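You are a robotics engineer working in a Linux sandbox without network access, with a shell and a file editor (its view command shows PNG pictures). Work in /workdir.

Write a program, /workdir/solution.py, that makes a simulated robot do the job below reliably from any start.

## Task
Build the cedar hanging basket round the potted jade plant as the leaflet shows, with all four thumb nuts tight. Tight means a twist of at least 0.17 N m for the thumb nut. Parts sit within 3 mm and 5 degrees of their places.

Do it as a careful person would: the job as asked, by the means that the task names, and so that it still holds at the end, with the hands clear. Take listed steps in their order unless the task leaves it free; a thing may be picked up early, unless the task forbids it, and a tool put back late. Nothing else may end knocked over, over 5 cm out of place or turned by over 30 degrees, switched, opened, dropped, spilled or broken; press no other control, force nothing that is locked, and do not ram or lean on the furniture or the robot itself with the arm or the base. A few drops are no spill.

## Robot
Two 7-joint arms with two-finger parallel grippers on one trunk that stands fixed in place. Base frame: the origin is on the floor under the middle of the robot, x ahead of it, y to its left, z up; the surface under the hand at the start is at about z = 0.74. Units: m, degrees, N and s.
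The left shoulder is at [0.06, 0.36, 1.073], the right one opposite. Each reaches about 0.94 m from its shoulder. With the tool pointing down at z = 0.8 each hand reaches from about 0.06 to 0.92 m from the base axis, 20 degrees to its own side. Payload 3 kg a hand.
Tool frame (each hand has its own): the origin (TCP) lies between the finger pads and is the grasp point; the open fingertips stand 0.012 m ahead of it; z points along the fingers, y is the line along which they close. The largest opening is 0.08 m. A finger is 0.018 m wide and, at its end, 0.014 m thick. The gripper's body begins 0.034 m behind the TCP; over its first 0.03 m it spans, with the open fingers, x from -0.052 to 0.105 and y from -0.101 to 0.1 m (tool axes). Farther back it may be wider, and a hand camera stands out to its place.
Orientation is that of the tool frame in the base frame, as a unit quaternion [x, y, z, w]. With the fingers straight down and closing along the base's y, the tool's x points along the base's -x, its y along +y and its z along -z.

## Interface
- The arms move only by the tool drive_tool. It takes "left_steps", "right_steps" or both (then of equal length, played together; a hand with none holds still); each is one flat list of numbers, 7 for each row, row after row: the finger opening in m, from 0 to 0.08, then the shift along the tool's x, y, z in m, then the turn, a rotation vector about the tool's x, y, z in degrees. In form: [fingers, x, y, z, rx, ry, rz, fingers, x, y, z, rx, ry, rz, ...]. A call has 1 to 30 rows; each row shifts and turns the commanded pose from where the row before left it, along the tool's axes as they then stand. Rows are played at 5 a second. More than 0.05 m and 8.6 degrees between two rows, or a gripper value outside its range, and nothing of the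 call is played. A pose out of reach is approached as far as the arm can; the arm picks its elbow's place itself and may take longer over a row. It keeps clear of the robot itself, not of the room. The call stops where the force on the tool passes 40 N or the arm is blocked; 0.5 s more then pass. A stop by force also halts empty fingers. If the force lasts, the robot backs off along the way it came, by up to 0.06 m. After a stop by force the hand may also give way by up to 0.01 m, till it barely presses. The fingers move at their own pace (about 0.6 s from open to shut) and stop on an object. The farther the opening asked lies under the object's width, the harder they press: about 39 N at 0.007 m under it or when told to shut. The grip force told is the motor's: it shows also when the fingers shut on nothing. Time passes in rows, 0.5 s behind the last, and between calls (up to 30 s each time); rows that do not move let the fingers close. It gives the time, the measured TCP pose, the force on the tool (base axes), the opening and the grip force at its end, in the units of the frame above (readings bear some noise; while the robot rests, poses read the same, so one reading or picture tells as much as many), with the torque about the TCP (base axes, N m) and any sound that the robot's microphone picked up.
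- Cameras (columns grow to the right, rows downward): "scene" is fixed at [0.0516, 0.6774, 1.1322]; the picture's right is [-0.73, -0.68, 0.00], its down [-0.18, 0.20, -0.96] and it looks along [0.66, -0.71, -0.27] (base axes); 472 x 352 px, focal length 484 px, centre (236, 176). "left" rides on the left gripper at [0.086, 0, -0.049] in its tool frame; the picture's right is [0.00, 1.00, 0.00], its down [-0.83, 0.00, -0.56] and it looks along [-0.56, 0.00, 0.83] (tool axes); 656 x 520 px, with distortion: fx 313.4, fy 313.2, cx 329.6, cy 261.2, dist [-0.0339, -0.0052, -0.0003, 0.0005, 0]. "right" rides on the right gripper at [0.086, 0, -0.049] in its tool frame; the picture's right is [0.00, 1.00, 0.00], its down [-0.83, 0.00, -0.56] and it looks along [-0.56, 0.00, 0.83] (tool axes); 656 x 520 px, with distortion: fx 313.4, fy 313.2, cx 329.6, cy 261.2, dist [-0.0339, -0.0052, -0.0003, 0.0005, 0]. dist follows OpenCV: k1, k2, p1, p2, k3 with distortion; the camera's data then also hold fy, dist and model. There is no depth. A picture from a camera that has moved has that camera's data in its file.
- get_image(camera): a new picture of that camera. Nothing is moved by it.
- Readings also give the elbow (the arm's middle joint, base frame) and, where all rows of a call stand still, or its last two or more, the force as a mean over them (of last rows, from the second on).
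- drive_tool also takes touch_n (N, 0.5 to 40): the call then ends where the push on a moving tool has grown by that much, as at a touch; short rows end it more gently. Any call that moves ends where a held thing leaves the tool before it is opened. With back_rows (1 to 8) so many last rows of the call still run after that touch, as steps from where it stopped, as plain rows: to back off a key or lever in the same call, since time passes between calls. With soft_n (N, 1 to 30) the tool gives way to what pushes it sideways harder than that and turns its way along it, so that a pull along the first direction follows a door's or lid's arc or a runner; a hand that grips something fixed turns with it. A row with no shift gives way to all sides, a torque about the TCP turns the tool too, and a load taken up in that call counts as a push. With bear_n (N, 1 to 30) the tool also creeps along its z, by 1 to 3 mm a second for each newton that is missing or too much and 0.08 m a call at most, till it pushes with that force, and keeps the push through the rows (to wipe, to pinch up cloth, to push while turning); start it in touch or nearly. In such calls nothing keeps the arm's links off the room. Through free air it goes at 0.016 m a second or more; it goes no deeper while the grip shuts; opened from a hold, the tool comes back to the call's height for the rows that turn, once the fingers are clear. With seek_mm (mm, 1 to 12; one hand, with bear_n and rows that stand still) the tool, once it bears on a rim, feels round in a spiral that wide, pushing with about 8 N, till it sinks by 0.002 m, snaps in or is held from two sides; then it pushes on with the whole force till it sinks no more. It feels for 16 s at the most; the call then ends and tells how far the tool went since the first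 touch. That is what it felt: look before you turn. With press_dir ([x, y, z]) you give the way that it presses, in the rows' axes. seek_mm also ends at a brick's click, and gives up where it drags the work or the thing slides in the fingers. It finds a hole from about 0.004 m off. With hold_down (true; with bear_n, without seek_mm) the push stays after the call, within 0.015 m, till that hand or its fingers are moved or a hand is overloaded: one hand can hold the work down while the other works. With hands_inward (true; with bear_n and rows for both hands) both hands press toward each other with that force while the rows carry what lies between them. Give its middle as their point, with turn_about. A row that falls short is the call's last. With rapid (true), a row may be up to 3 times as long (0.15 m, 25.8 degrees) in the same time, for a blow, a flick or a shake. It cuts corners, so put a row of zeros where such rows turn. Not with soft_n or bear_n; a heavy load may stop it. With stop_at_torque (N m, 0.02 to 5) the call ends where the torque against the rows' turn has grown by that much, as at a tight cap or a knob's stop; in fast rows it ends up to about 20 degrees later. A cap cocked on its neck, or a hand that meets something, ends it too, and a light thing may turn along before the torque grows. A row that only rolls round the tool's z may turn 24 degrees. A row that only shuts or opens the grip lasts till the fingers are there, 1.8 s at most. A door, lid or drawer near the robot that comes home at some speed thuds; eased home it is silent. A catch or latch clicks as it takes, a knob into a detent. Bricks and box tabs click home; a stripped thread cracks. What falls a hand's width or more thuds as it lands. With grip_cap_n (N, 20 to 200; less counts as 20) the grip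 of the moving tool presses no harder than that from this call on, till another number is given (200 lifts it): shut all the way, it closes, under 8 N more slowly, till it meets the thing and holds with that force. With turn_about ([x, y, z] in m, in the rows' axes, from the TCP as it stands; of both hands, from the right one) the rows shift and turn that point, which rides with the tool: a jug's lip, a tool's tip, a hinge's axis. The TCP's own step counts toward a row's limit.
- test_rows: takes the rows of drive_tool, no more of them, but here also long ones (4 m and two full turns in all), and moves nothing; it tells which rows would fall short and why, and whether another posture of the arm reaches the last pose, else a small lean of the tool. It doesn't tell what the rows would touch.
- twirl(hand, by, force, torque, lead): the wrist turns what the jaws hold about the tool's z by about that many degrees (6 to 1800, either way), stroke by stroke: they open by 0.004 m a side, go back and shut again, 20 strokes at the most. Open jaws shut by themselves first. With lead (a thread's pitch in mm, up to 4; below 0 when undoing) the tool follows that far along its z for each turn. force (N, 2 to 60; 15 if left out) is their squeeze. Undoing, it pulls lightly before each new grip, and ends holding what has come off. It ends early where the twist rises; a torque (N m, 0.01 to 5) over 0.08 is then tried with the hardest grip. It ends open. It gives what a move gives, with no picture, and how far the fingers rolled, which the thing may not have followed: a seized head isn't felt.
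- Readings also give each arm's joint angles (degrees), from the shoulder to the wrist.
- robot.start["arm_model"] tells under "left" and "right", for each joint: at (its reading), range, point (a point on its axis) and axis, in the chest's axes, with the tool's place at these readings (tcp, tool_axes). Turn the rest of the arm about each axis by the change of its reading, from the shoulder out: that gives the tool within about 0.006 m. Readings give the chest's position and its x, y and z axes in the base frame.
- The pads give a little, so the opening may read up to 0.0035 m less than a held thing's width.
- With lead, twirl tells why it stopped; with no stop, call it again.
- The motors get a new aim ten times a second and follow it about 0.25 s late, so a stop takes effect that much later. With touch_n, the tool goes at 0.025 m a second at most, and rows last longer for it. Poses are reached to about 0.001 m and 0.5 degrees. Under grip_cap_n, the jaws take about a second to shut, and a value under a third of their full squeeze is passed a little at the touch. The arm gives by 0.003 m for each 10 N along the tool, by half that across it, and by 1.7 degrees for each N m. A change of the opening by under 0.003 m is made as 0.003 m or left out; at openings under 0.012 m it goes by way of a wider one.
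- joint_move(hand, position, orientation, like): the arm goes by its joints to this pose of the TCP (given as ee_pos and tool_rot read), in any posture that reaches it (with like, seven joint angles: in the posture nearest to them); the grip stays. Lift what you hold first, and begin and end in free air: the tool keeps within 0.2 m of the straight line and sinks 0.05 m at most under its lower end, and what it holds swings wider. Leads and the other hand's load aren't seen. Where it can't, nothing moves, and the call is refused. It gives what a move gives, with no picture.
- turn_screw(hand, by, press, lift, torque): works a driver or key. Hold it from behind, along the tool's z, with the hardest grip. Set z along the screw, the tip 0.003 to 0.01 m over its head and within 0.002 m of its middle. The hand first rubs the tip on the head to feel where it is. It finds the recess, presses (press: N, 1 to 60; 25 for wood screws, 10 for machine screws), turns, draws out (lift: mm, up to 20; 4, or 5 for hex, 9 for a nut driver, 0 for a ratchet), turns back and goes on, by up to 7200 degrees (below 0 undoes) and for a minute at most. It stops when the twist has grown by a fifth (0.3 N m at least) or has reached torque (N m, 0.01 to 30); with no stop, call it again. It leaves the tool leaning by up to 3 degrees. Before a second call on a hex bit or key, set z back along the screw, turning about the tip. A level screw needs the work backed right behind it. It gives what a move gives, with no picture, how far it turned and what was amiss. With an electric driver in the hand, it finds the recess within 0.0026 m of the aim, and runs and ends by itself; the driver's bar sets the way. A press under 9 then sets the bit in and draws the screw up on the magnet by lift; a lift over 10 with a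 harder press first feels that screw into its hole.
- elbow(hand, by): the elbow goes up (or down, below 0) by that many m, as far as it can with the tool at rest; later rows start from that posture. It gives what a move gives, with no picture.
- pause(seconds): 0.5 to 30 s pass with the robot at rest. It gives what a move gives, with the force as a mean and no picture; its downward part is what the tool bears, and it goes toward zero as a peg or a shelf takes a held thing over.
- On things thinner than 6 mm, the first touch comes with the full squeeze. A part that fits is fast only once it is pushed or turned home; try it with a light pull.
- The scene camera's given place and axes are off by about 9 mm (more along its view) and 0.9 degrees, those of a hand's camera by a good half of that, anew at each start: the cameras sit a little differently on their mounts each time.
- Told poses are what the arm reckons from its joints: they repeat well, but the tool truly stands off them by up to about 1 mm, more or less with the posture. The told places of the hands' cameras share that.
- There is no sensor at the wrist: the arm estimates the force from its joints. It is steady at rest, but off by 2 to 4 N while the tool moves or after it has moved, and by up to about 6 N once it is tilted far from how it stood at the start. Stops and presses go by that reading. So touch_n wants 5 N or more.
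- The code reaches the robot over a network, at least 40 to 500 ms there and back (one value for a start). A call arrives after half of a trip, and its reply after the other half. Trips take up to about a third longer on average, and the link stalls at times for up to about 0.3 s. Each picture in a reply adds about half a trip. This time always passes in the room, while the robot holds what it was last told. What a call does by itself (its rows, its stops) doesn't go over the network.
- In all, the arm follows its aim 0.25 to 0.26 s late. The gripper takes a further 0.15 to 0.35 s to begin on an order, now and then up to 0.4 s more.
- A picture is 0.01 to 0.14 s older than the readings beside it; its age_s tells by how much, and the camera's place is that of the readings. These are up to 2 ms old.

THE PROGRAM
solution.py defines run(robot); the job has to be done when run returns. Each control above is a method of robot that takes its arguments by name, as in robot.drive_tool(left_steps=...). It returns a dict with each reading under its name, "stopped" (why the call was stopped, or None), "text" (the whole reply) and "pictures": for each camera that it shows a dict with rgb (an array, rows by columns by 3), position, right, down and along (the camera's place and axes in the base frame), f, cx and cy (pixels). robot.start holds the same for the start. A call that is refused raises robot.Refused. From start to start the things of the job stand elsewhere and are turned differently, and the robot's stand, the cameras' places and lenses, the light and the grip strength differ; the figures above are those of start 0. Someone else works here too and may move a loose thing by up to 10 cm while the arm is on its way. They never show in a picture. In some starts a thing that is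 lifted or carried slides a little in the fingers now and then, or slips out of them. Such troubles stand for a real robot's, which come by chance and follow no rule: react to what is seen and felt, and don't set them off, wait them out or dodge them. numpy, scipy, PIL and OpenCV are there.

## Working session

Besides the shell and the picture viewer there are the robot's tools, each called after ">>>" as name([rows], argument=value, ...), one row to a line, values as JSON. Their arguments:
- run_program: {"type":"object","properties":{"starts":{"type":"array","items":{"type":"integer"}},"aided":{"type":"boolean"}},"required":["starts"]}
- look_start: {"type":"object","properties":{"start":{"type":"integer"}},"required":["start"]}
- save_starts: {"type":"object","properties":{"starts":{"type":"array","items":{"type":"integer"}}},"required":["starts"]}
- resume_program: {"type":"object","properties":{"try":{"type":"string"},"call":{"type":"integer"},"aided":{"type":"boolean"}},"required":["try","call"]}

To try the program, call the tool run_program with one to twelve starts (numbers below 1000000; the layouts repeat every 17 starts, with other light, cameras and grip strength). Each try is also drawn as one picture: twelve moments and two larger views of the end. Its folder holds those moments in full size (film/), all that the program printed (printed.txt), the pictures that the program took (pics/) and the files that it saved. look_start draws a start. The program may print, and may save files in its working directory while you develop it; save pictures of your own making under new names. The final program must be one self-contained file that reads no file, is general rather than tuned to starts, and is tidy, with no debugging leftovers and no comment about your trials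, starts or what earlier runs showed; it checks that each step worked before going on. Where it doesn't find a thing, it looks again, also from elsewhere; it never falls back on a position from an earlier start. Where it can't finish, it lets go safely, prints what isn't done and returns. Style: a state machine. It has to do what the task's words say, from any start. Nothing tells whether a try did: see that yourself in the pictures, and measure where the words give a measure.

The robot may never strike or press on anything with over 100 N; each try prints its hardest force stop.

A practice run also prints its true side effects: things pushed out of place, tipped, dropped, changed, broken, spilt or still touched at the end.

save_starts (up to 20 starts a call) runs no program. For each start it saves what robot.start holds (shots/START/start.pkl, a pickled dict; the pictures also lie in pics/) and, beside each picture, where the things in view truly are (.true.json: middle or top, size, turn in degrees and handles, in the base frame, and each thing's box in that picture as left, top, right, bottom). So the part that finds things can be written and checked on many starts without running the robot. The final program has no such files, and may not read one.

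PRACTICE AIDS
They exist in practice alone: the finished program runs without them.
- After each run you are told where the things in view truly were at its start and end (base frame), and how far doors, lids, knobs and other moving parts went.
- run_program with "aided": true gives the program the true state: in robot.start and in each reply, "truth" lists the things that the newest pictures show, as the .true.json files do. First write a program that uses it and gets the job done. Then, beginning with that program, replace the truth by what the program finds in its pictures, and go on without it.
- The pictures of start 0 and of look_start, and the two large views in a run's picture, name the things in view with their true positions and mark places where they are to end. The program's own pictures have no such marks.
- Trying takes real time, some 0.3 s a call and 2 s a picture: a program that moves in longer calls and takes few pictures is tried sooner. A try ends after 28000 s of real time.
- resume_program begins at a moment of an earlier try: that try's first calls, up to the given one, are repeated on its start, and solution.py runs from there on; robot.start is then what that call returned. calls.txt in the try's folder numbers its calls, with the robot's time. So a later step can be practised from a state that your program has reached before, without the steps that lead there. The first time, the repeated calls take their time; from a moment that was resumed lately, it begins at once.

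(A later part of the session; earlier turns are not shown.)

```bash
cd /workdir; cat src/15_view.py src/16_fit.py
```

```text
# ---------------------------------------------------------------- cameras

BLENDS = {"red": (1, 0, 0), "blue": (0, 0, 1), "warm": (1, 0, -1), "gold": (0, 1, -1), "lush": (-1.3, 1, 0)}


def camera_axes(picture):
    return Rotation.from_matrix(np.stack([picture["right"], picture["down"], picture["along"]], 1)).as_matrix()


class Lens:
    """What stays the same for a hand's camera: its mount in the tool frame and its colour cast."""

    def __init__(self, picture, tool):
        self.mount = tool.inverse() @ Pose(picture["position"], camera_axes(picture))
        self.told_axes = self.mount.R
        self.balance = np.ones(3, np.float32)

    def balance_on(self, views):
        """Takes the commonest colour, that of the table, for grey."""
        pixels = np.vstack([view.rgb[20:340:6, 20:-20:6].reshape(-1, 3) for view in views]) + 4.0
        tints = np.log(pixels / pixels[:, 1:2])
        tint = np.median(tints, 0)
        for _ in range(4):
            tint = np.median(tints[np.abs(tints - tint).max(1) < 0.06], 0)
        self.balance = np.exp(-tint).astype(np.float32)


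class View:
    """A picture of a hand's camera, with projection and maps of the materials in it."""

    def __init__(self, picture, tool, opening, lens):
        self.rgb = np.asarray(picture["rgb"])
        self.lens, self.opening, self.told = lens, opening, tool
        self.axes = camera_axes(picture)
        self.focal = np.array([picture["f"], picture.get("fy", picture["f"])], float)
        self.centre = np.array([picture["cx"], picture["cy"]], float) - 0.5
        self.dist = np.array(picture.get("dist", np.zeros(5)), float)
        self.size = np.array(self.rgb.shape[1::-1])
        self.maps, self.held = {}, []

    @property
    def tool(self):
        return Pose(self.told.p, self.axes @ self.lens.told_axes.T)

    @property
    def camera(self):
        return self.tool @ self.lens.mount

    def distort(self, x, y):
        k1, k2, p1, p2, k3 = self.dist
        r = x * x + y * y
        gain = 1 + r * (k1 + r * (k2 + r * k3))
        return x * gain + 2 * p1 * x * y + p2 * (r + 2 * x * x), y * gain + p1 * (r + 2 * y * y) + 2 * p2 * x * y

    def project(self, points):
        camera = self.camera
        q = (np.asarray(points) - camera.p) @ camera.R
        depth = np.maximum(q[..., 2], 1e-4)
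        x, y = self.distort(np.clip(q[..., 0] / depth, -1.4, 1.4), np.clip(q[..., 1] / depth, -1.4, 1.4))
        return np.stack([x, y], -1) * self.focal + self.centre

    def rays(self, pixels):
        wanted = (np.asarray(pixels, float) - self.centre) / self.focal
        flat = wanted.copy()
        for _ in range(6):
            flat += wanted - np.stack(self.distort(flat[..., 0], flat[..., 1]), -1)
        return np.concatenate([flat, np.ones_like(flat[..., :1])], -1) @ self.camera.R.T

    def on_plane(self, pixels, z):
        rays, eye = self.rays(pixels), self.camera.p
        return eye + rays * (z - eye[2]) / np.minimum(rays[..., 2:], -1e-6)

    def sample(self, name, pixels):
        """A map's values at pixel places (an array of rows by columns by 2); zero outside the picture."""
        pixels = np.asarray(pixels, np.float32)
        if not pixels.size:
            return pixels[..., 0]
        return cv2.remap(self.map(name), pixels[..., 0], pixels[..., 1], cv2.INTER_LINEAR)

    def at(self, name, points):
        return self.sample(name, self.project(points)[None])[0]

    def map(self, name):
        if name not in self.maps:
            self.maps[name] = np.ascontiguousarray(self.compute(name), np.float32)
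        return self.maps[name]

    def compute(self, name):
        if name == "open":
            return self.unhidden()
        colour = self.rgb * self.lens.balance
        if name in BLENDS:
            return colour @ np.float32(BLENDS[name])
        red, green, blue = np.moveaxis(cv2.GaussianBlur(colour, (0, 0), 0.8) + 4, -1, 0)
        ruddy, yellow = np.log(red / green), np.log(green / blue)
        if name == "wood":
            return (ruddy > 0.13) & (yellow > 0.03) & (yellow < 0.22 + 0.9 * ruddy) & (red > 30)
        if name == "brass":
            return (yellow > 0.3 + 0.9 * np.maximum(ruddy, 0)) & (ruddy > -0.12) & (red > 40)
        if name == "green":
            return (ruddy < -0.16) & (yellow > 0.08)
        grey = (np.abs(ruddy) < 0.09) & (np.abs(yellow - 0.01) < 0.11)
        level = np.median(green[grey & (self.map("open") > 0)]) if grey.mean() > 0.02 else 120.0
        if name == "table":
            return grey & (green > 0.5 * level) & (green < 1.45 * level)
        if name == "white":
            return (np.abs(ruddy) < 0.14) & (np.abs(yellow) < 0.25) & (green > min(1.3 * level, 225))
        if name == "wire":
            return np.clip(cv2.medianBlur(np.clip(red, 0, 255).astype(np.uint8), 21) / red - 1, 0, 0.6) * (ruddy < 0.15)
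        raise ValueError(name)

    def unhidden(self):
        """One where the hand's own fingers and body are not in the way."""
        mask = np.zeros(self.rgb.shape[:2], np.uint8)
        mask[3:-3, 3:-3] = 1
        for low, high in finger_boxes(self.opening) + [((-0.02, -0.1, -0.045), (0.02, 0.1, -0.032))]:
            corners = self.tool(box_surface(np.array(low) - 0.001, np.array(high) + 0.001, 0.01))
            cv2.fillConvexPoly(mask, cv2.convexHull(self.project(corners).astype(np.int32)), 0)
        return mask


def finger_boxes(opening):
    """Boxes (low and high corner, tool frame) round both fingers."""
    boxes = []
    for inner, outer, top, bottom, half in ((0.0, 0.0145, -0.006, 0.012, 0.009), (0.0, 0.02, -0.014, -0.006, 0.0095),
                                            (0.009, 0.027, -0.034, -0.014, 0.0105)):
        inner, outer = inner + opening / 2, outer + opening / 2
        boxes += [((-half, inner, top), (half, outer, bottom)), ((-half, -outer, top), (half, -inner, bottom))]
    return boxes


# ---------------------------------------------------------------- fitting shapes to pictures

# How far a pose may give in a fit: m along and degrees about the base's axes.
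ON_TABLE = (0.01, 0.01, 0, 0, 0, 6.0)
STANDING = (0.01, 0.01, 0.001, 0, 0, 6.0)
KNOWN = (0.003, 0.003, 0.001, 0, 0, 1.5)
SEATED = (0.002, 0.002, 0.002, 2.0, 2.0, 2.0)
ANYHOW = (0.01, 0.01, 0.01, 8.0, 8.0, 8.0)


def first_hits(eye, rays, things):
    """For each ray (of unit length) the depth and the material of the first thing that it meets."""
    depth, material = np.full(len(rays), np.inf), np.full(len(rays), "", "U8")
    for thing in things:
        offset = thing.middle - eye
        near = np.flatnonzero(offset @ offset - (rays @ offset) ** 2 < thing.shape.radius ** 2)
        if len(near):
            own_eye, own_rays = thing.pose.inverse()(eye), rays[near] @ thing.pose.R + 1e-12
            for part in thing.shape.solids:
                hit = part.depth(own_eye, own_rays)
                closer = hit < depth[near]
                depth[near[closer]], material[near[closer]] = hit[closer], part.material
    return depth, material


class Edges:
    """The outline of a thing where a view can show it, and how far off it the picture's own edges lie."""

    def __init__(self, thing, view, scene, reach, material, pivot):
        eye, pose = view.camera.p, thing.pose
        parts = [part for part in thing.shape.marks if material in (None, part.material)]
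        outlines = [part.outline(pose.inverse()(eye)) for part in parts]
        points, along, outward = (np.vstack(column) @ pose.R.T for column in zip(*outlines))
        points = points + pose.p
        material = np.repeat([part.material for part in parts], [len(outline[0]) for outline in outlines])
        pixels = view.project(points)
        slopes = (view.project(points + 1e-4 * np.eye(3)[:, None]) - pixels) / 1e-4
        normals = unit(np.einsum("ni,inj->nj", along, slopes))[:, ::-1] * [1, -1]
        normals *= np.where(np.einsum("ni,inj,nj->n", outward, slopes, normals) < 0, -1, 1)[:, None]
        distance = np.linalg.norm(points - eye, axis=1)
        light = np.where(np.isin(material, ("wood", "brass")), view.sample("red", (pixels - 2.5 * normals)[None])[0] / 110, 1)
        keep = np.flatnonzero((view.sample("open", pixels[None])[0] > 0.99) & (light > 0.28))
        beside = pixels[keep] + np.where(np.isin(material[keep], ("hole", "soil")), 0, 2.0)[:, None] * normals[keep]
        depth, behind = first_hits(eye, unit(view.rays(beside)), [thing] + view.held + [t for t in scene if t is not thing])
        keep = keep[(depth > distance[keep] - 0.002) & (behind != material[keep])]
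        self.material, self.pixels, self.normals = material[keep], pixels[keep], normals[keep]
        self.scale = view.focal[0] / distance[keep]
        slope = np.einsum("inj,nj->ni", slopes[:, keep], self.normals)
        self.jacobian = np.hstack([slope, np.cross(points[keep] - pivot, slope)])
        self.shift = np.full(len(keep), np.nan)
        for name in np.unique(self.material):
            rows = self.material == name
            spans, (chart, least) = np.clip(reach * self.scale[rows], 2.0, 30.0), CONTRASTS[name]
            least = least * np.clip(light[keep][rows], 0.45, 1)[:, None]
            self.shift[rows] = strongest_step(view, chart, least, self.pixels[rows], self.normals[rows], spans)


def strongest_step(view, name, least, pixels, normals, spans):
    """How far along each normal (pixels) a map steps down by at least `least`; NaN where it doesn't."""
    steps = np.arange(-np.ceil(spans.max()) - 2, np.ceil(spans.max()) + 2.1, 0.5)
    line = pixels[:, None] + steps[:, None] * normals[:, None]
    drop = ndimage.correlate1d(view.sample(name, line) / least, [0.25, 0.4, 0.35, 0, -0.35, -0.4, -0.25], 1)
    shown = ndimage.minimum_filter1d(view.sample("open", line), 7, 1) > 0.99
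    peak = shown & (drop > 1) & (drop >= ndimage.maximum_filter1d(drop, 3, 1)) & (np.abs(steps) <= spans[:, None])
    worth = np.where(peak, drop * np.exp(-(steps / spans[:, None]) ** 2), 0)
    best = np.clip(worth.argmax(1), 1, len(steps) - 2)
    before, top, after = (drop[np.arange(len(best)), best + k] for k in (-1, 0, 1))
    fine = 0.25 * (before - after) / np.minimum(before - 2 * top + after, -1e-6)
    return np.where(peak.any(1), steps[best] + fine, np.nan)


def fit(thing, views, scene=(), give=ON_TABLE, reaches=(0.006, 0.003, 0.0015), material=None, frame=None, riders=()):
    """Moves a thing's pose till its outline lies on the edges in the views; it gives along and about `frame`.

    Returns the share of the visible outline that found an edge, and the number of visible outline points.
    """
    frame = frame or Pose(thing.pose.p)
    give = np.kron(np.eye(2), frame.R) * np.r_[give[:3], np.radians(give[3:])]
    give[:3] += np.cross(give[3:].T, thing.pose.p - frame.p).T
    moved, share, count = np.zeros(6), 0.0, 0
    for reach in reaches:
        edges = [Edges(part, view, scene, reach, material, thing.pose.p) for view in views for part in (thing, *riders)]
        shift, scale = (np.concatenate([getattr(e, name) for e in edges] + [[]]) for name in ("shift", "scale"))
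        found, count = np.isfinite(shift), len(shift)
        if found.sum() < 6:
            return 0.0, count
        jacobian = np.vstack([e.jacobian for e in edges])[found] @ give
        shift, scale = shift[found], scale[found]
        step = np.zeros(6)
        for slack in np.geomspace(0.6, 0.15, 6):
            weight = 1 / (1 + ((jacobian @ step - shift) / np.maximum(0.6, slack * reach * scale)) ** 2)
            step = np.linalg.solve(jacobian.T * weight @ jacobian + np.eye(6), jacobian.T * weight @ shift - moved)
        thing.pose, moved = thing.pose.nudged(give @ step), moved + step
        share = np.sum(np.abs(jacobian @ step - shift) < np.maximum(1.2, 0.001 * scale)) / count
    return share, count


def best_views(thing, views, count=6):
    """The views that show most of a thing, and largest."""
    def worth(view):
        points = thing.pose(thing.shape.cloud[::max(1, len(thing.shape.cloud) // 60)])
        return view.at("open", points).mean() ** 2 / np.linalg.norm(view.camera.p - thing.middle)
    return [view for view in sorted(views, key=worth, reverse=True)[:count] if worth(view) > 0.1]
```

```bash
cd /workdir; cat src/17_calib.py src/18_find.py
```

```text
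# ---------------------------------------------------------------- calibrating a hand's camera on the holes in the parts

def measure_holes(view, guesses):
    """Middles of the level, round holes near these points, and whether there is one."""
    middles_, spokes = np.array(guesses, float).reshape(-1, 3), circle(UP, 24)
    radii = np.arange(0.0012, 0.0063, 0.0002)
    terms = np.c_[spokes[:, :2], np.ones(len(spokes))]
    for _ in range(4):
        pixels = view.project(middles_[:, None, None] + spokes[:, None] * radii[:, None]).reshape(-1, len(radii), 2)
        profile = view.sample("red", pixels).reshape(-1, len(spokes), len(radii))
        rise = np.maximum(np.diff(profile), 0) ** 3 + 1e-6
        rim = (rise * (radii[1:] - 0.0001)).sum(-1) / rise.sum(-1)
        solution = rim @ np.linalg.pinv(terms).T
        middles_[:, :2] += solution[:, :2]
    inner, outer = profile[..., 0], profile[..., -6]
    shown = view.sample("open", pixels[:, -1].reshape(-1, len(spokes), 2)).min(1) > 0.99
    ringed = np.maximum(*(view.sample(name, pixels[:, -6].reshape(-1, len(spokes), 2)) for name in ("wood", "brass")))
    good = (shown & (ringed.mean(1) > 0.7) & (outer > 1.25 * inner + 8).all(1) & (np.abs(solution[:, 2] - 0.0035) < 0.001)
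            & ((rim - solution @ terms.T).std(1) < 0.0003))
    return middles_, good


def holes_in(view, z):
    """Pixels of all the holes that a view shows at about the height z."""
    red = view.map("red")
    around = cv2.GaussianBlur(red, (0, 0), 4.5)
    dark = (around - cv2.GaussianBlur(red, (0, 0), 1.6)) / (around + 10)
    coloured = cv2.blur(np.maximum(view.map("wood"), view.map("brass")), (13, 13)) > 0.4
    rows, columns = np.nonzero((dark > 0.12) & (dark >= cv2.dilate(dark, np.ones((7, 7)))) & coloured)
    points = view.on_plane(np.c_[columns, rows], z)
    points = points[np.linalg.norm(points - view.camera.p, axis=1) < 0.55]
    points, good = measure_holes(view, points)
    return view.project(points[good])


def meet(eyes, rays, labels):
    """For each label, the point nearest to its rays."""
    across = np.eye(3) - rays[:, :, None] * rays[:, None]
    normal, target = np.zeros((labels.max() + 1, 3, 3)), np.zeros((labels.max() + 1, 3, 1))
    np.add.at(normal, labels, across)
    np.add.at(target, labels, across @ eyes[..., None])
    return np.linalg.solve(normal + 1e-9 * np.eye(3), target)[..., 0]


def sight_lines(views, pixels):
    eyes = np.vstack([np.tile(view.camera.p, (len(own), 1)) for view, own in zip(views, pixels)])
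    return eyes, unit(np.vstack([view.rays(own) for view, own in zip(views, pixels)]))


def rough_mount(lens, views, z):
    """Shifts the mount so that the holes of all views fall together. Returns their places, or None."""
    pixels = [holes_in(view, z) for view in views]
    owner = np.repeat(np.arange(len(views)), [len(own) for own in pixels])
    eyes, rays = sight_lines(views, pixels)
    points = eyes + rays * (z - eyes[:, 2:]) / rays[:, 2:]
    axes = np.array([view.tool.R for view in views])[owner]
    slopes = axes - (rays / rays[:, 2:])[:, :, None] * axes[:, 2:]
    a, b = np.nonzero((owner[:, None] < owner) & (np.linalg.norm(points[:, None] - points, axis=2) < 0.08))
    shifts = np.stack(np.meshgrid(*[np.arange(-0.03, 0.031, 0.003)] * 3), -1).reshape(-1, 3)
    votes = [np.exp(-((points[a] - points[b] + (slopes[a] - slopes[b]) @ shift) ** 2).sum(1) / 0.005 ** 2).sum()
             for shift in shifts]
    shift = shifts[np.argmax(votes)]
    points = points + slopes @ shift
    places = []
    while len(points):
        near = np.linalg.norm(points[:, None] - points, axis=2) < 0.008
        group = near[near.sum(1).argmax()]
        if group.sum() >= 3:
            places.append(points[group].mean(0))
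        points = points[~group]
    if len(places) < 5:
        return None
    lens.mount = lens.mount.shifted(shift)
    return np.array(places)


def calibrate(lens, views, level):
    """Finds the camera's true mount. Returns the height of the table, or None if the views don't suffice."""
    lens.balance_on(views)
    for view in views:
        view.maps.clear()
    told = lens.mount
    places = rough_mount(lens, views, level + SLAT_SIDE - 0.001)
    if places is None:
        return None
    for _ in range(3):
        measured = [measure_holes(view, places) for view in views]
        seen = np.array([good for _, good in measured])
        seen &= seen.sum(0) >= 3
        if seen.any(0).sum() < 5:
            lens.mount = told
            return None
        pixels = [view.project(points[good]) for view, (points, _), good in zip(views, measured, seen)]
        labels, start = np.nonzero(seen)[1], lens.mount

        def misses(twist):
            lens.mount = start.nudged(twist)
            eyes, rays = sight_lines(views, pixels)
            return (np.cross(unit(meet(eyes, rays, labels)[labels] - eyes), rays) * views[0].focal[0]).ravel()

        miss = misses(least_squares(misses, np.zeros(6), x_scale=0.001, loss="cauchy", f_scale=0.2).x)
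        places = meet(*sight_lines(views, pixels), labels)[np.unique(labels)]
    if np.percentile(np.abs(miss), 80) > 0.5:
        lens.mount = told
        return None
    heights = np.sort(places[:, 2])
    return float(np.median(heights[heights > np.percentile(heights, 75) - 0.002])) - SLAT_SIDE


# ---------------------------------------------------------------- finding things in a set of views

CELL = 0.0025
NEAREST = 0.35                        # nothing is put down nearer to the robot than this
LEAFLET_LEAN = 0.45                   # the leaflet leans back by at least this much for each metre of height
GRID = np.stack(np.meshgrid(np.arange(0.24, 1.06, CELL), np.arange(-0.72, 0.56, CELL), indexing="ij"), -1)


def stencil(shape, yaw, heights, growth=0.0):
    """A grid mask of what a shape fills between two heights, round its origin."""
    half = int((np.abs(shape.cloud[:, :2]).max() * 1.5 + growth) / CELL) + 2
    mask = np.zeros((2 * half + 1,) * 2, np.uint8)
    for part in shape.solids:
        points = part.surface() @ spin("z", yaw).T
        points = points[(points[:, 2] >= heights[0]) & (points[:, 2] <= heights[1])]
        if len(points):
            cv2.fillConvexPoly(mask, cv2.convexHull(np.rint(points[:, 1::-1] / CELL + half).astype(np.int32)), 1)
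    return grown(mask, growth)


def grown(mask, by):
    size = 2 * int(round(abs(by) / CELL)) + 1
    operation = cv2.dilate if by > 0 else cv2.erode
    return operation(mask.astype(np.uint8), cv2.getStructuringElement(cv2.MORPH_ELLIPSE, (size, size))) > 0


def footprint(things, growth):
    mask = np.zeros(GRID.shape[:2], np.uint8)
    for thing in things:
        cells = np.rint((thing.cloud[:, :2] - GRID[0, 0]) / CELL).astype(np.int32)
        cv2.fillConvexPoly(mask, cv2.convexHull(cells[:, ::-1].copy()), 1)
    return grown(mask, growth)


class Finder:
    """Lays the views over each other on level planes, and finds the things where they agree."""

    def __init__(self, views, level):
        self.views, self.level = views, level

    def counts(self, height, *names):
        """For each cell of a plane, how many views show each of these materials there."""
        points = np.dstack([GRID[::2, ::2], np.full(GRID[::2, ::2].shape[:2], self.level + height)])
        fine = np.indices(GRID.shape[:2], np.float32)[::-1] / 2
        sums = np.zeros((len(names),) + GRID.shape[:2], np.float32)
        for view in self.views:
            near = np.linalg.norm(points - view.camera.p, axis=2, keepdims=True) < 0.62
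            coarse = np.dstack([view.project(points), near]).astype(np.float32)
            pixels = cv2.remap(coarse, *fine, cv2.INTER_LINEAR, borderMode=cv2.BORDER_REPLICATE)
            shown = view.sample("open", pixels) * pixels[..., 2]
            sums += [shown * view.sample(name, pixels) for name in names]
        return sums

    def evidence(self, height, name):
        """Near one where views see the material and none sees the table."""
        hits, misses = self.counts(height, name, "table")
        return hits / (hits + 3 * misses + 0.7)

    def candidates(self, layers, shape, yaws, least, apart, count):
        """Level poses at which the shape's slices, each given as (map, heights), fit best."""
        best, best_yaw = np.full(GRID.shape[:2], -1.0, np.float32), np.zeros(GRID.shape[:2])
        for yaw in yaws:
            score = 0
            for values, heights in layers:
                inside = stencil(shape, yaw, heights)
                border = grown(inside, 0.0075) & ~grown(inside, 0.0025)
                kernel = inside / inside.sum() - 0.6 * border / border.sum()
                score = score + cv2.filter2D(values, -1, kernel.astype(np.float32)) / len(layers)
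            best_yaw[score > best] = yaw
            best = np.maximum(best, score)
        poses = []
        while len(poses) < count and best.max() > least:
            cell = np.unravel_index(best.argmax(), best.shape)
            poses.append(flat_pose(*GRID[cell], self.level - shape.low[2], best_yaw[cell]))
            best[np.linalg.norm(GRID - GRID[cell], axis=2) < apart] = -1
        return poses

    def tried(self, shape, pose, scene, give=ON_TABLE):
        """A thing fitted from this pose on, and how well it fits."""
        thing = Thing(shape, pose)
        share, count = fit(thing, best_views(thing, self.views), scene, give, (0.008, 0.004, 0.002))
        return (share if count > 20 else 0.0), thing

    def best(self, shape, poses, scene, least):
        share, thing = max([self.tried(shape, pose, scene) for pose in poses] + [(0.0, None)], key=lambda pair: pair[0])
        return thing if share > least else None

    def floor(self, scene):
        layers = [(self.evidence(RAIL_TOP - 0.002, "wood"), (0.02, RAIL_TOP)), (self.evidence(0.008, "wood"), (0, 0.02))]
        poses = self.candidates(layers, FLOOR, np.arange(0, 180, 4.0), 0.15, 0.04, 3)
        return self.best(FLOOR, [pose @ flat_pose(0, 0, 0, yaw) for pose in poses for yaw in (0, 90)], scene, 0.5)

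    def plant(self, scene, wanted):
        layers = [(self.evidence(z, "green"), (z - 0.012, z + 0.012)) for z in (0.025, 0.055)]
        plant = self.best(PLANT, self.candidates(layers, PLANT, [0.0], 0.15, 0.04, 4), scene, 0.5)
        if plant:
            offsets = GRID - plant.pose.p[:2]
            weight = sum(self.evidence(z, "green") ** 4 for z in (0.115, 0.13, 0.145))
            weight *= np.linalg.norm(offsets, axis=2) < 0.06
            spread = (weight * (offsets[..., 0] + 1j * offsets[..., 1]) ** 2).sum()
            plant.pose = Pose(plant.pose.p, spin("z", np.degrees(np.angle(spread)) / 2 - 90))
        return [plant] if plant else []

    def hanger(self, scene, wanted):
        layers = []
        for z in (0.002, 0.025, 0.05):
            hits, seen = self.counts(z, "wire", "open")
            layers.append((hits / (seen + 1.5), (z - 0.006, z + 0.006)))
        hanger = self.best(HANGER, self.candidates(layers, HANGER, np.arange(0, 90, 2.0), 0.01, 0.02, 5), scene, 0.45)
        if hanger:
            turned = [hanger.pose @ flat_pose(0, 0, 0, yaw) for yaw in (0, 90)]
            loop = np.array([part.a for part in HANGER.solids if part.material == "loop"])
            hanger.pose = max(turned, key=lambda pose: sum(view.at("wire", pose(loop)).sum() for view in self.views))
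        return [hanger] if hanger else []

    def several(self, shape, layers, yaws, scene, wanted):
        found = []
        for pose in self.candidates(layers, shape, yaws, 0.2, 0.012, 8 * wanted):
            taken = footprint(scene + found, -0.003)
            if len(found) < wanted and (taken & footprint([Thing(shape, pose)], 0)).sum() < 30 * shape.radius / 0.1:
                thing = self.best(shape, [pose], scene + found, 0.55)
                found += [thing] if thing else []
        return found

    def slats(self, scene, wanted):
        wood = self.evidence(SLAT_SIDE - 0.001, "wood") * ~footprint([t for t in scene if t.shape is FLOOR], 0.004)
        return self.several(SLAT, [(wood, (-1, 1))], np.arange(0, 180, 2.0), scene, wanted)

    def nuts(self, scene, wanted):
        return self.several(NUT, [(self.evidence(0.012, "brass"), (-1, 1))], [0.0], scene, wanted)

    def confirms(self, thing, scene, give):
        share, fitted = self.tried(thing.shape, thing.pose, [other for other in scene if other is not thing], give)
        if share > 0.5:
            thing.pose = fitted.pose
        return share > 0.5

    def lies_flat(self, thing):
        return thing.pose.tilt < 1 and abs(thing.pose.p[2] + thing.shape.low[2] - self.level) < 0.003

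    def kit(self, known):
        """All parts that the views show. Those known from before are first looked for where they were."""
        things = [thing for thing in known if not thing.loose or self.confirms(thing, known, ON_TABLE if self.lies_flat(thing) else ANYHOW)]
        floor = next((thing for thing in things if thing.shape is FLOOR), None)
        if floor is None or not self.confirms(floor, things, ON_TABLE):
            found = self.floor([thing for thing in things if thing.loose])
            if found is None:
                return [thing for thing in things if thing.loose]
            if floor is None:
                things.append(found)
            else:
                floor.pose = flat_pose(*found.pose.p, floor.pose.yaw + wrap(found.pose.yaw - floor.pose.yaw, 180))
        for shape, search in ((PLANT, self.plant), (HANGER, self.hanger), (SLAT, self.slats), (NUT, self.nuts)):
            wanted = KIT[shape] - sum(thing.shape is shape for thing in things)
            things += search(things, wanted) if wanted else []
        return things

    def surroundings(self, things):
        """The cells of the table that are free for the job, and points on the walls of all that is not part of it."""
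        table, white, seen = self.counts(0.0, "table", "white", "open")
        own = footprint(things, 0.008)
        leaflet = grown(grown(grown((white > 0.45 * seen + 0.2) & ~own, -0.0075), 0.0575), -0.05)
        other = grown(grown((table < 0.25 * seen + 0.3) & ~own & ~grown(leaflet, 0.03), -0.015), 0.015)
        for z in (0.1, 0.15, 0.2, 0.25):
            green, seen = self.counts(z, "green", "open")
            leaves = (green > 0.75 * seen) & (seen > 2.5) & ~footprint([t for t in things if t.shape is PLANT], 0.05)
            other |= grown(grown(leaves, -0.005), 0.005)
        points = []
        for mask, lean in ((leaflet, LEAFLET_LEAN), (other, 0.0)):
            wall = GRID[::3, ::3][(mask & ~grown(mask, -0.0075) & (GRID[..., 0] > NEAREST))[::3, ::3]]
            points += [np.c_[wall + (lean * z, 0), np.full(len(wall), self.level + z)] for z in np.arange(0.005, 0.28, 0.01)]
        return ~leaflet & ~other & (GRID[..., 0] > NEAREST), np.vstack(points)
```

```bash
cd /workdir; cat src/20_arm.py src/22_room.py src/24_grips.py
```

```text
# ---------------------------------------------------------------- arms

class Trouble(Exception):
    """A step did not work; the state machine looks again and retries."""


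Posture = namedtuple("Posture", "spare elbow bend roll wrist")
ELBOW_BACK = 0.05                     # the elbows stay out of the space behind the robot, which no camera shows


class Chain:
    """Reach and wrist range of one arm, from the model that the robot tells; the other hand rests at `neighbour`."""

    def __init__(self, model, chest, neighbour):
        self.neighbour = neighbour
        points = chest(np.array(model["point"], float))
        axes = unit(np.array(model["axis"], float)) @ chest.R.T
        tool = chest @ Pose(model["tcp"], np.array(model["tool_axes"], float).T)
        self.shoulder = points[1]
        self.upper = np.linalg.norm(points[3] - points[1])
        self.fore = np.linalg.norm(points[5] - points[3])
        self.kink = np.arccos(abs(axes[4] @ unit(points[5] - points[3])))
        wrist = tool.inverse()(points[5])
        self.length, self.crank = -wrist[2], np.linalg.norm(wrist[:2])
        self.sense = np.sign(axes[6] @ tool.R[:, 2])
        self.zero = model["at"][6] + self.sense * bearing(wrist)
        self.bend_range, self.roll_range = np.array(model["range"][5:], float)

    def posture(self, pose):
        """With the elbow up: spare reach, how far ahead the elbow is, the last two joints' angles, the wrist's frame."""
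        z = pose.R[:, 2]
        flange = pose.p - self.length * z
        left = heading(bearing(flange - self.shoulder) + 90)
        outward = unit(cross(z, left))
        wrist = flange - self.crank * outward
        span = np.linalg.norm(wrist - self.shoulder)
        line = (wrist - self.shoulder) / span
        dip = np.arccos(min((span ** 2 + self.fore ** 2 - self.upper ** 2) / (2 * span * self.fore), 1))
        from_elbow, forearm = (np.cos(angle) * line + np.sin(angle) * cross(left, line) for angle in (dip, dip + self.kink))
        hinge = cross(z, outward) * np.sign(self.shoulder[1])
        back = unit(forearm @ hinge * hinge - forearm)
        middle = self.roll_range.mean()
        return Posture(spare=min(self.upper + self.fore - span, span - 0.2),
                       elbow=(wrist - self.fore * from_elbow - self.shoulder) @ cross(left, UP),
                       bend=np.degrees(np.arctan2(forearm @ outward, forearm @ z)),
                       roll=middle + wrap(self.zero - self.sense * bearing(-outward @ pose.R) - middle),
                       wrist=Pose(wrist, np.stack([back, cross(hinge, back), hinge], 1)))

    def reaches(self, pose, spare=0.012, play=12.0):
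        posture = self.posture(pose)
        return (min(posture.spare, posture.elbow + ELBOW_BACK) >= spare and posture.bend >= self.bend_range[0] + play
                and self.roll_range[0] + play <= posture.roll <= self.roll_range[1] - play
                and all(np.hypot(*(p - self.neighbour)[:2]) > 0.26 + spare for p in (pose.p, posture.wrist.p)))

    def within(self, pose, spare=0.008):
        """The pose itself, or drawn toward the shoulder if it lies too far out."""
        inward = at_height(self.shoulder - pose.p, 0)
        for _ in range(4 * (inward @ inward > 0.25)):
            lack = spare - self.posture(pose).spare
            if lack <= 0:
                break
            pose = pose.shifted((lack + 0.001) * unit(inward))
        return pose

    def path(self, a, b, step=0.04, turn=8.0):
        """Poses from a to b: as straight as the reach allows, and turning the way round that the wrist allows."""
        swing = b.R @ a.R.T
        yaw = np.degrees(np.arctan2(swing[1, 0] - swing[0, 1], swing[0, 0] + swing[1, 1]))
        wanted = (wrap(bearing(b.p - self.shoulder) - bearing(a.p - self.shoulder))
                  - self.sense * (self.posture(b).roll - self.posture(a).roll))
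        if a.gap(b)[1] > 20:
            yaw = wanted + wrap(yaw - wanted)
        lean = rotvec(spin("z", -yaw) @ swing)
        angle = np.hypot(yaw, np.degrees(np.linalg.norm(lean)))
        n = int(max(1, np.ceil(np.linalg.norm(b.p - a.p) / step), np.ceil(angle / turn)))
        way = [Pose(a.p + (b.p - a.p) * t, spin("z", yaw * t) @ rotation(lean * t) @ a.R) for t in np.arange(1, n) / n]
        poses = [a]
        for pose in [self.within(pose) for pose in way] + [b]:
            last, parts = poses[-1], int(np.linalg.norm(pose.p - poses[-1].p) / (step + 0.005)) + 1
            poses += [last.nudged(last.twist_to(pose) * (i + 1) / parts) for i in range(parts)]
        return poses[1:]


class Arm:
    """One arm: its readings, its commanded pose, its gripper and its camera."""

    def __init__(self, robot, name):
        self.robot, self.name = robot, name
        self.side = 1.0 if name == "left" else -1.0
        start = robot.start
        chest = Pose(start["chest position"], np.array(start["chest axes"], float).T)
        self.parking = Pose([0.54, 0.5 * self.side, 1.14], DOWN)
        self.chain = Chain(start["arm_model"][name], chest, self.parking.p * (1, -1, 1))
        self.read(start)
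        self.aim = self.pose
        self.opening = min(self.width, OPEN)
        self.lens = Lens(start["pictures"][name], self.pose)
        self.load = None

    def read(self, reply):
        own = self.name + "_"
        self.pose = Pose(reply[own + "ee_pos"], Rotation.from_quat(reply[own + "tool_rot"]).as_matrix())
        self.force = np.array(reply[own + "contact_force"], float)
        self.torque = np.array(reply[own + "torque"], float)
        self.width = reply[own + "grip_width"]
        self.elbow = np.array(reply[own + "elbow"], float)
        self.stopped = reply["stopped"]

    def play(self, script, **options):
        """Plays a row for each pose or new opening of the fingers. Returns False if the robot stopped on the way."""
        for first in range(0, len(script), 30):
            rows, last = [], self.aim
            for entry in script[first:first + 30]:
                pose, self.opening = (entry, self.opening) if isinstance(entry, Pose) else (last, entry)
                step = last.inverse() @ pose
                shift, turn = np.round(step.p, 4), np.round(np.degrees(rotvec(step.R)), 2)
                rows += [self.opening, *shift, *turn]
                last = last @ Pose(shift, rotation(np.radians(turn)))
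            self.read(self.robot.drive_tool(**{self.name + "_steps": [float(v) for v in rows]}, **options))
            self.aim = self.pose if self.stopped else last
            if self.stopped:
                return False
        return True

    def move(self, *goals, step=0.04, turn=8.0, rest=0, **options):
        """Moves straight from goal to goal, with a still row at each corner and `rest` of them at the end."""
        poses, last = [], self.aim
        for goal in goals:
            if last.gap(goal)[0] > 1e-4 or last.gap(goal)[1] > 0.02:
                poses += poses[-1:] + self.chain.path(last, goal, step, turn)
            last = goal
        return self.play(poses + [last] * rest, **options)

    def go(self, *goals, **options):
        """Moves through free air and comes to rest."""
        if not self.move(*goals, rest=3, **options):
            raise Trouble("the %s hand was stopped: %s" % (self.name, self.stopped))
        self.aim = self.pose
        if self.pose.gap(goals[-1])[0] > 0.012:
            raise Trouble("the %s hand fell short" % self.name)

    def raise_elbow(self):
        """The elbow wanders sideways as the arm moves about; this sets it upright again."""
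        shoulder = self.chain.shoulder
        if abs((self.elbow - shoulder) @ heading(bearing(self.chain.posture(self.pose).wrist.p - shoulder) + 90)) > 0.04:
            self.read(self.robot.elbow(hand=self.name, by=0.2))

    def jaws(self, opening):
        self.play([opening] * 2)

    def look(self):
        picture = self.robot.get_image(camera=self.name)["pictures"][self.name]
        view = View(picture, self.pose, self.width, self.lens)
        self.pose = view.tool
        return view


# ---------------------------------------------------------------- room for the hand

class Hull:
    """Boxes (low and high corner), or the upright cylinders in them, that want a margin of free room."""

    def __init__(self, boxes, margin, rounded=False):
        low, high = np.moveaxis(np.array(boxes, float), 1, 0)
        self.middles, self.halves, self.rounded = (low + high) / 2, (high - low) / 2 + margin, rounded
        self.corners = (self.middles + self.halves * (2 * np.array(list(np.ndindex(2, 2, 2)))[:, None] - 1)).reshape(-1, 3)
        self.middle = (self.corners.min(0) + self.corners.max(0)) / 2
        self.radius = np.linalg.norm(self.corners - self.middle, axis=1).max()

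    def gaps(self, points):
        offsets = np.abs(points[:, None] - self.middles)
        if self.rounded:
            offsets[..., 0] = offsets[..., 1] = np.hypot(offsets[..., 0], offsets[..., 1])
        return (offsets - self.halves).max(2).min(1)


# In the tool's frame: the gripper's body, the box and the camera on it, and the last two links.
PALM = Hull([((-0.021, -0.102, -0.075), (0.021, 0.102, -0.034)), ((-0.033, -0.102, -0.105), (0.033, 0.102, -0.075)),
             ((-0.053, -0.018, -0.079), (-0.02, 0.018, -0.045)), ((0.02, -0.012, -0.105), (0.05, 0.012, -0.083)),
             ((0.05, -0.012, -0.095), (0.075, 0.012, -0.07)), ((0.071, -0.016, -0.09), (0.113, 0.016, -0.059)),
             ((0.08, -0.016, -0.06), (0.103, 0.016, -0.05))], 0.003)
FLANGE = Hull([((-0.044, -0.044, -0.265), (0.044, 0.044, -0.105)), ((-0.088, -0.088, -0.155), (0.088, 0.088, -0.113)),
               ((-0.056, -0.056, -0.265), (0.056, 0.056, -0.155))], 0.005, rounded=True)
# In the wrist's frame: x toward the elbow, z along the wrist's hinge toward the robot's middle.
WRIST = Hull([((-0.055, -0.055, -0.045), (0.055, 0.055, 0.13))], 0.01, rounded=True)
FOREARM = Hull([((0, -0.055, 0.03), (0.12, 0.055, 0.13)), ((0.12, -0.055, -0.055), (0.22, 0.055, 0.1)),
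                ((0.22, -0.06, -0.06), (0.39, 0.06, 0.06))], 0.01)


def hand_hulls(tool, opening):
    """The frames and hulls of a hand at a tool pose."""
    return [(tool, Hull(finger_boxes(opening), 0.001)), (tool, PALM), (tool, FLANGE)]


def arm_hulls(arm, tool, opening):
    wrist = arm.chain.posture(tool).wrist
    return hand_hulls(tool, opening) + [(wrist, WRIST), (wrist, FOREARM)]


def thing_hull(shape, pose, margin=0.0):
    """A thing's box, with a margin at its sides."""
    return [(pose, Hull([(shape.low - (margin, margin, -0.004), shape.high + (margin, margin, 0))], 0.0))]


class Room:
    """The points of some things and of the fixed surroundings, above a table."""
    SIGHT = 0.03

    def __init__(self, things, fixed, level):
        clouds = [thing.cloud for thing in things] + [fixed]
        self.things, self.level = things, level
        self.points = np.vstack(clouds)
        self.squares = (self.points ** 2).sum(1)
        self.owners = np.repeat(np.arange(len(clouds)), [len(cloud) for cloud in clouds])

    def gaps(self, hulls):
        """The gap from the hulls to each thing, then to the fixed surroundings, then to the table."""
        gaps = np.full(len(self.things) + 2, self.SIGHT)
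        for frame, hull in hulls:
            middle = frame(hull.middle)
            near = self.squares - 2 * self.points @ middle + middle @ middle < (hull.radius + self.SIGHT) ** 2
            np.minimum.at(gaps, self.owners[near], hull.gaps((self.points[near] - frame.p) @ frame.R))
            gaps[-1] = min(gaps[-1], frame(hull.corners)[:, 2].min() - self.level)
        return gaps

    def clear(self, hulls, margin=0.0):
        gaps = self.gaps(hulls)
        return gaps[:-1].min() > margin and gaps[-1] > 0

    def in_the_way(self, hulls, margin=0.0):
        """The loose things that the hulls meet; None if they meet what can't be moved."""
        gaps = self.gaps(hulls)
        met = [thing for thing, gap in zip(self.things, gaps) if gap <= margin]
        return met if gaps[-2] > margin and gaps[-1] > 0 and all(thing.loose for thing in met) else None


# ---------------------------------------------------------------- seats and ways to take hold

HOVER = 0.06                          # the hand looks from this far above a grip
NUT_PITCH = -10.0                     # the hand leans away from the hanger by this much at a nut
THREAD_LENGTH = 0.006                 # a nut drops onto its rod till it stands this far above its seat


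def slat_seat(layer, side):
    turn = spin("z", 90 * (layer % 2))
    return Pose(turn @ (0, side * ROD_OFFSET, RAIL_TOP + (layer + 0.5) * SLAT_SIDE), turn)


# Where the parts belong in the floor's frame, in the leaflet's order.
SEATS = {SLAT: [slat_seat(layer, side) for layer in range(3) for side in (-1, 1)],
         PLANT: [Pose(BOARD_TOP * UP)],
         HANGER: [Pose(STACK_TOP * UP)],
         NUT: [Pose(corner + (STACK_TOP + EYE_THICKNESS + NUT_HEIGHT / 2) * UP) for corner in CORNERS]}


class Use(Enum):
    BUILD = "held so that it can be built in"
    CARRY = "held so that it can be put elsewhere"
    SLIDE = "gripped and slid over the table"
    RAKE = "drawn nearer by the fingertips behind it"


# The tool's pose in the thing's frame, the opening on the way there, the width once shut, and a cost.
Grip = namedtuple("Grip", "use pose opening width cost")


def slat_grips():
    for yaw, pitch, along, opening in product((0, 180), (15, 0, 30), (0, 0.03, -0.03, 0.06, -0.06, -0.08), (0.032, 0.025)):
        use = Use.BUILD if pitch == 15 and along == 0 else Use.CARRY
        pose = Pose((along - 0.004) * heading(yaw) + 0.0065 * UP, tool_axes(yaw, pitch))
        yield Grip(use, pose, opening, SLAT_SIDE, 3 * abs(along) + abs(pitch - 15) / 150 - 10 * opening)
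    for yaw, pitch, along in product((90, 270), (35, -30, 45), (0, 0.03, -0.03, 0.055, -0.055, 0.08, -0.08)):
        axes = tool_axes(yaw + 180 * (pitch < 0), pitch)
        edge = np.array([along, 0, SLAT_SIDE / 2]) - SLAT_SIDE / 2 * heading(yaw)
        pose = Pose(edge + axes @ (0.0115 * np.sign(pitch), 0, -0.004), axes)
        yield Grip(Use.RAKE, pose, float(np.clip(0.16 - 2 * abs(along), 0.0, 0.06)), None, 6 * abs(along))


def nut_grip(yaw, pitch=NUT_PITCH):
    use = Use.BUILD if pitch == NUT_PITCH else Use.CARRY
    return Grip(use, Pose(0.009 * UP, tool_axes(yaw, pitch)), 0.035, 0.0245, abs(pitch) / 100)


def nut_grips():
    return [nut_grip(yaw, pitch) for yaw, pitch in product(range(0, 360, 20), (NUT_PITCH, 20))]


def plant_grips():
    for yaw, pitch in product((90, 270), (0, 12)):
        yield Grip(Use.BUILD, Pose(0.129 * UP, tool_axes(yaw, pitch)), 0.04, 0.0165, pitch / 50)


def hanger_grips():
    for yaw, pitch in product((0, 180), (0, 12, 24)):
        axes = tool_axes(yaw, pitch)
        yield Grip(Use.BUILD, Pose(0.2245 * UP - 0.009 * axes[:, 2], axes), 0.03, 0.0046, pitch / 100)
    for yaw, pitch in product(range(0, 360, 15), (50, 60)):
        yield Grip(Use.CARRY, Pose(0.195 * UP, tool_axes(yaw, pitch)), 0.06, 0.026, pitch / 100)


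def bar_grips(bar):
    """Grips for sliding the basket by one of its rails or slats, given by its pose in the floor's frame."""
    for yaw, along, pitch in product((0, 180), (0, 0.03, 0.045, -0.045), (0, 15)):
        pose = bar @ Pose(along * heading(yaw) + 0.0105 * UP, tool_axes(yaw, pitch))
        yield Grip(Use.SLIDE, pose, 0.032, SLAT_SIDE, abs(along) + pitch / 100)


def fitting(shape, grips):
    """Those grips in which the hand clears the thing itself."""
    room = Room([], shape.cloud, shape.low[2])
    return [grip for grip in grips if room.clear(hand_hulls(grip.pose, grip.opening))]


GRIPS = {shape: fitting(shape, grips()) for shape, grips in
         ((SLAT, slat_grips), (NUT, nut_grips), (PLANT, plant_grips), (HANGER, hanger_grips))}
RAILS = [flat_pose(side * ROD_OFFSET, 0, RAIL_TOP - SLAT_SIDE / 2, 90) for side in (-1, 1)]
```

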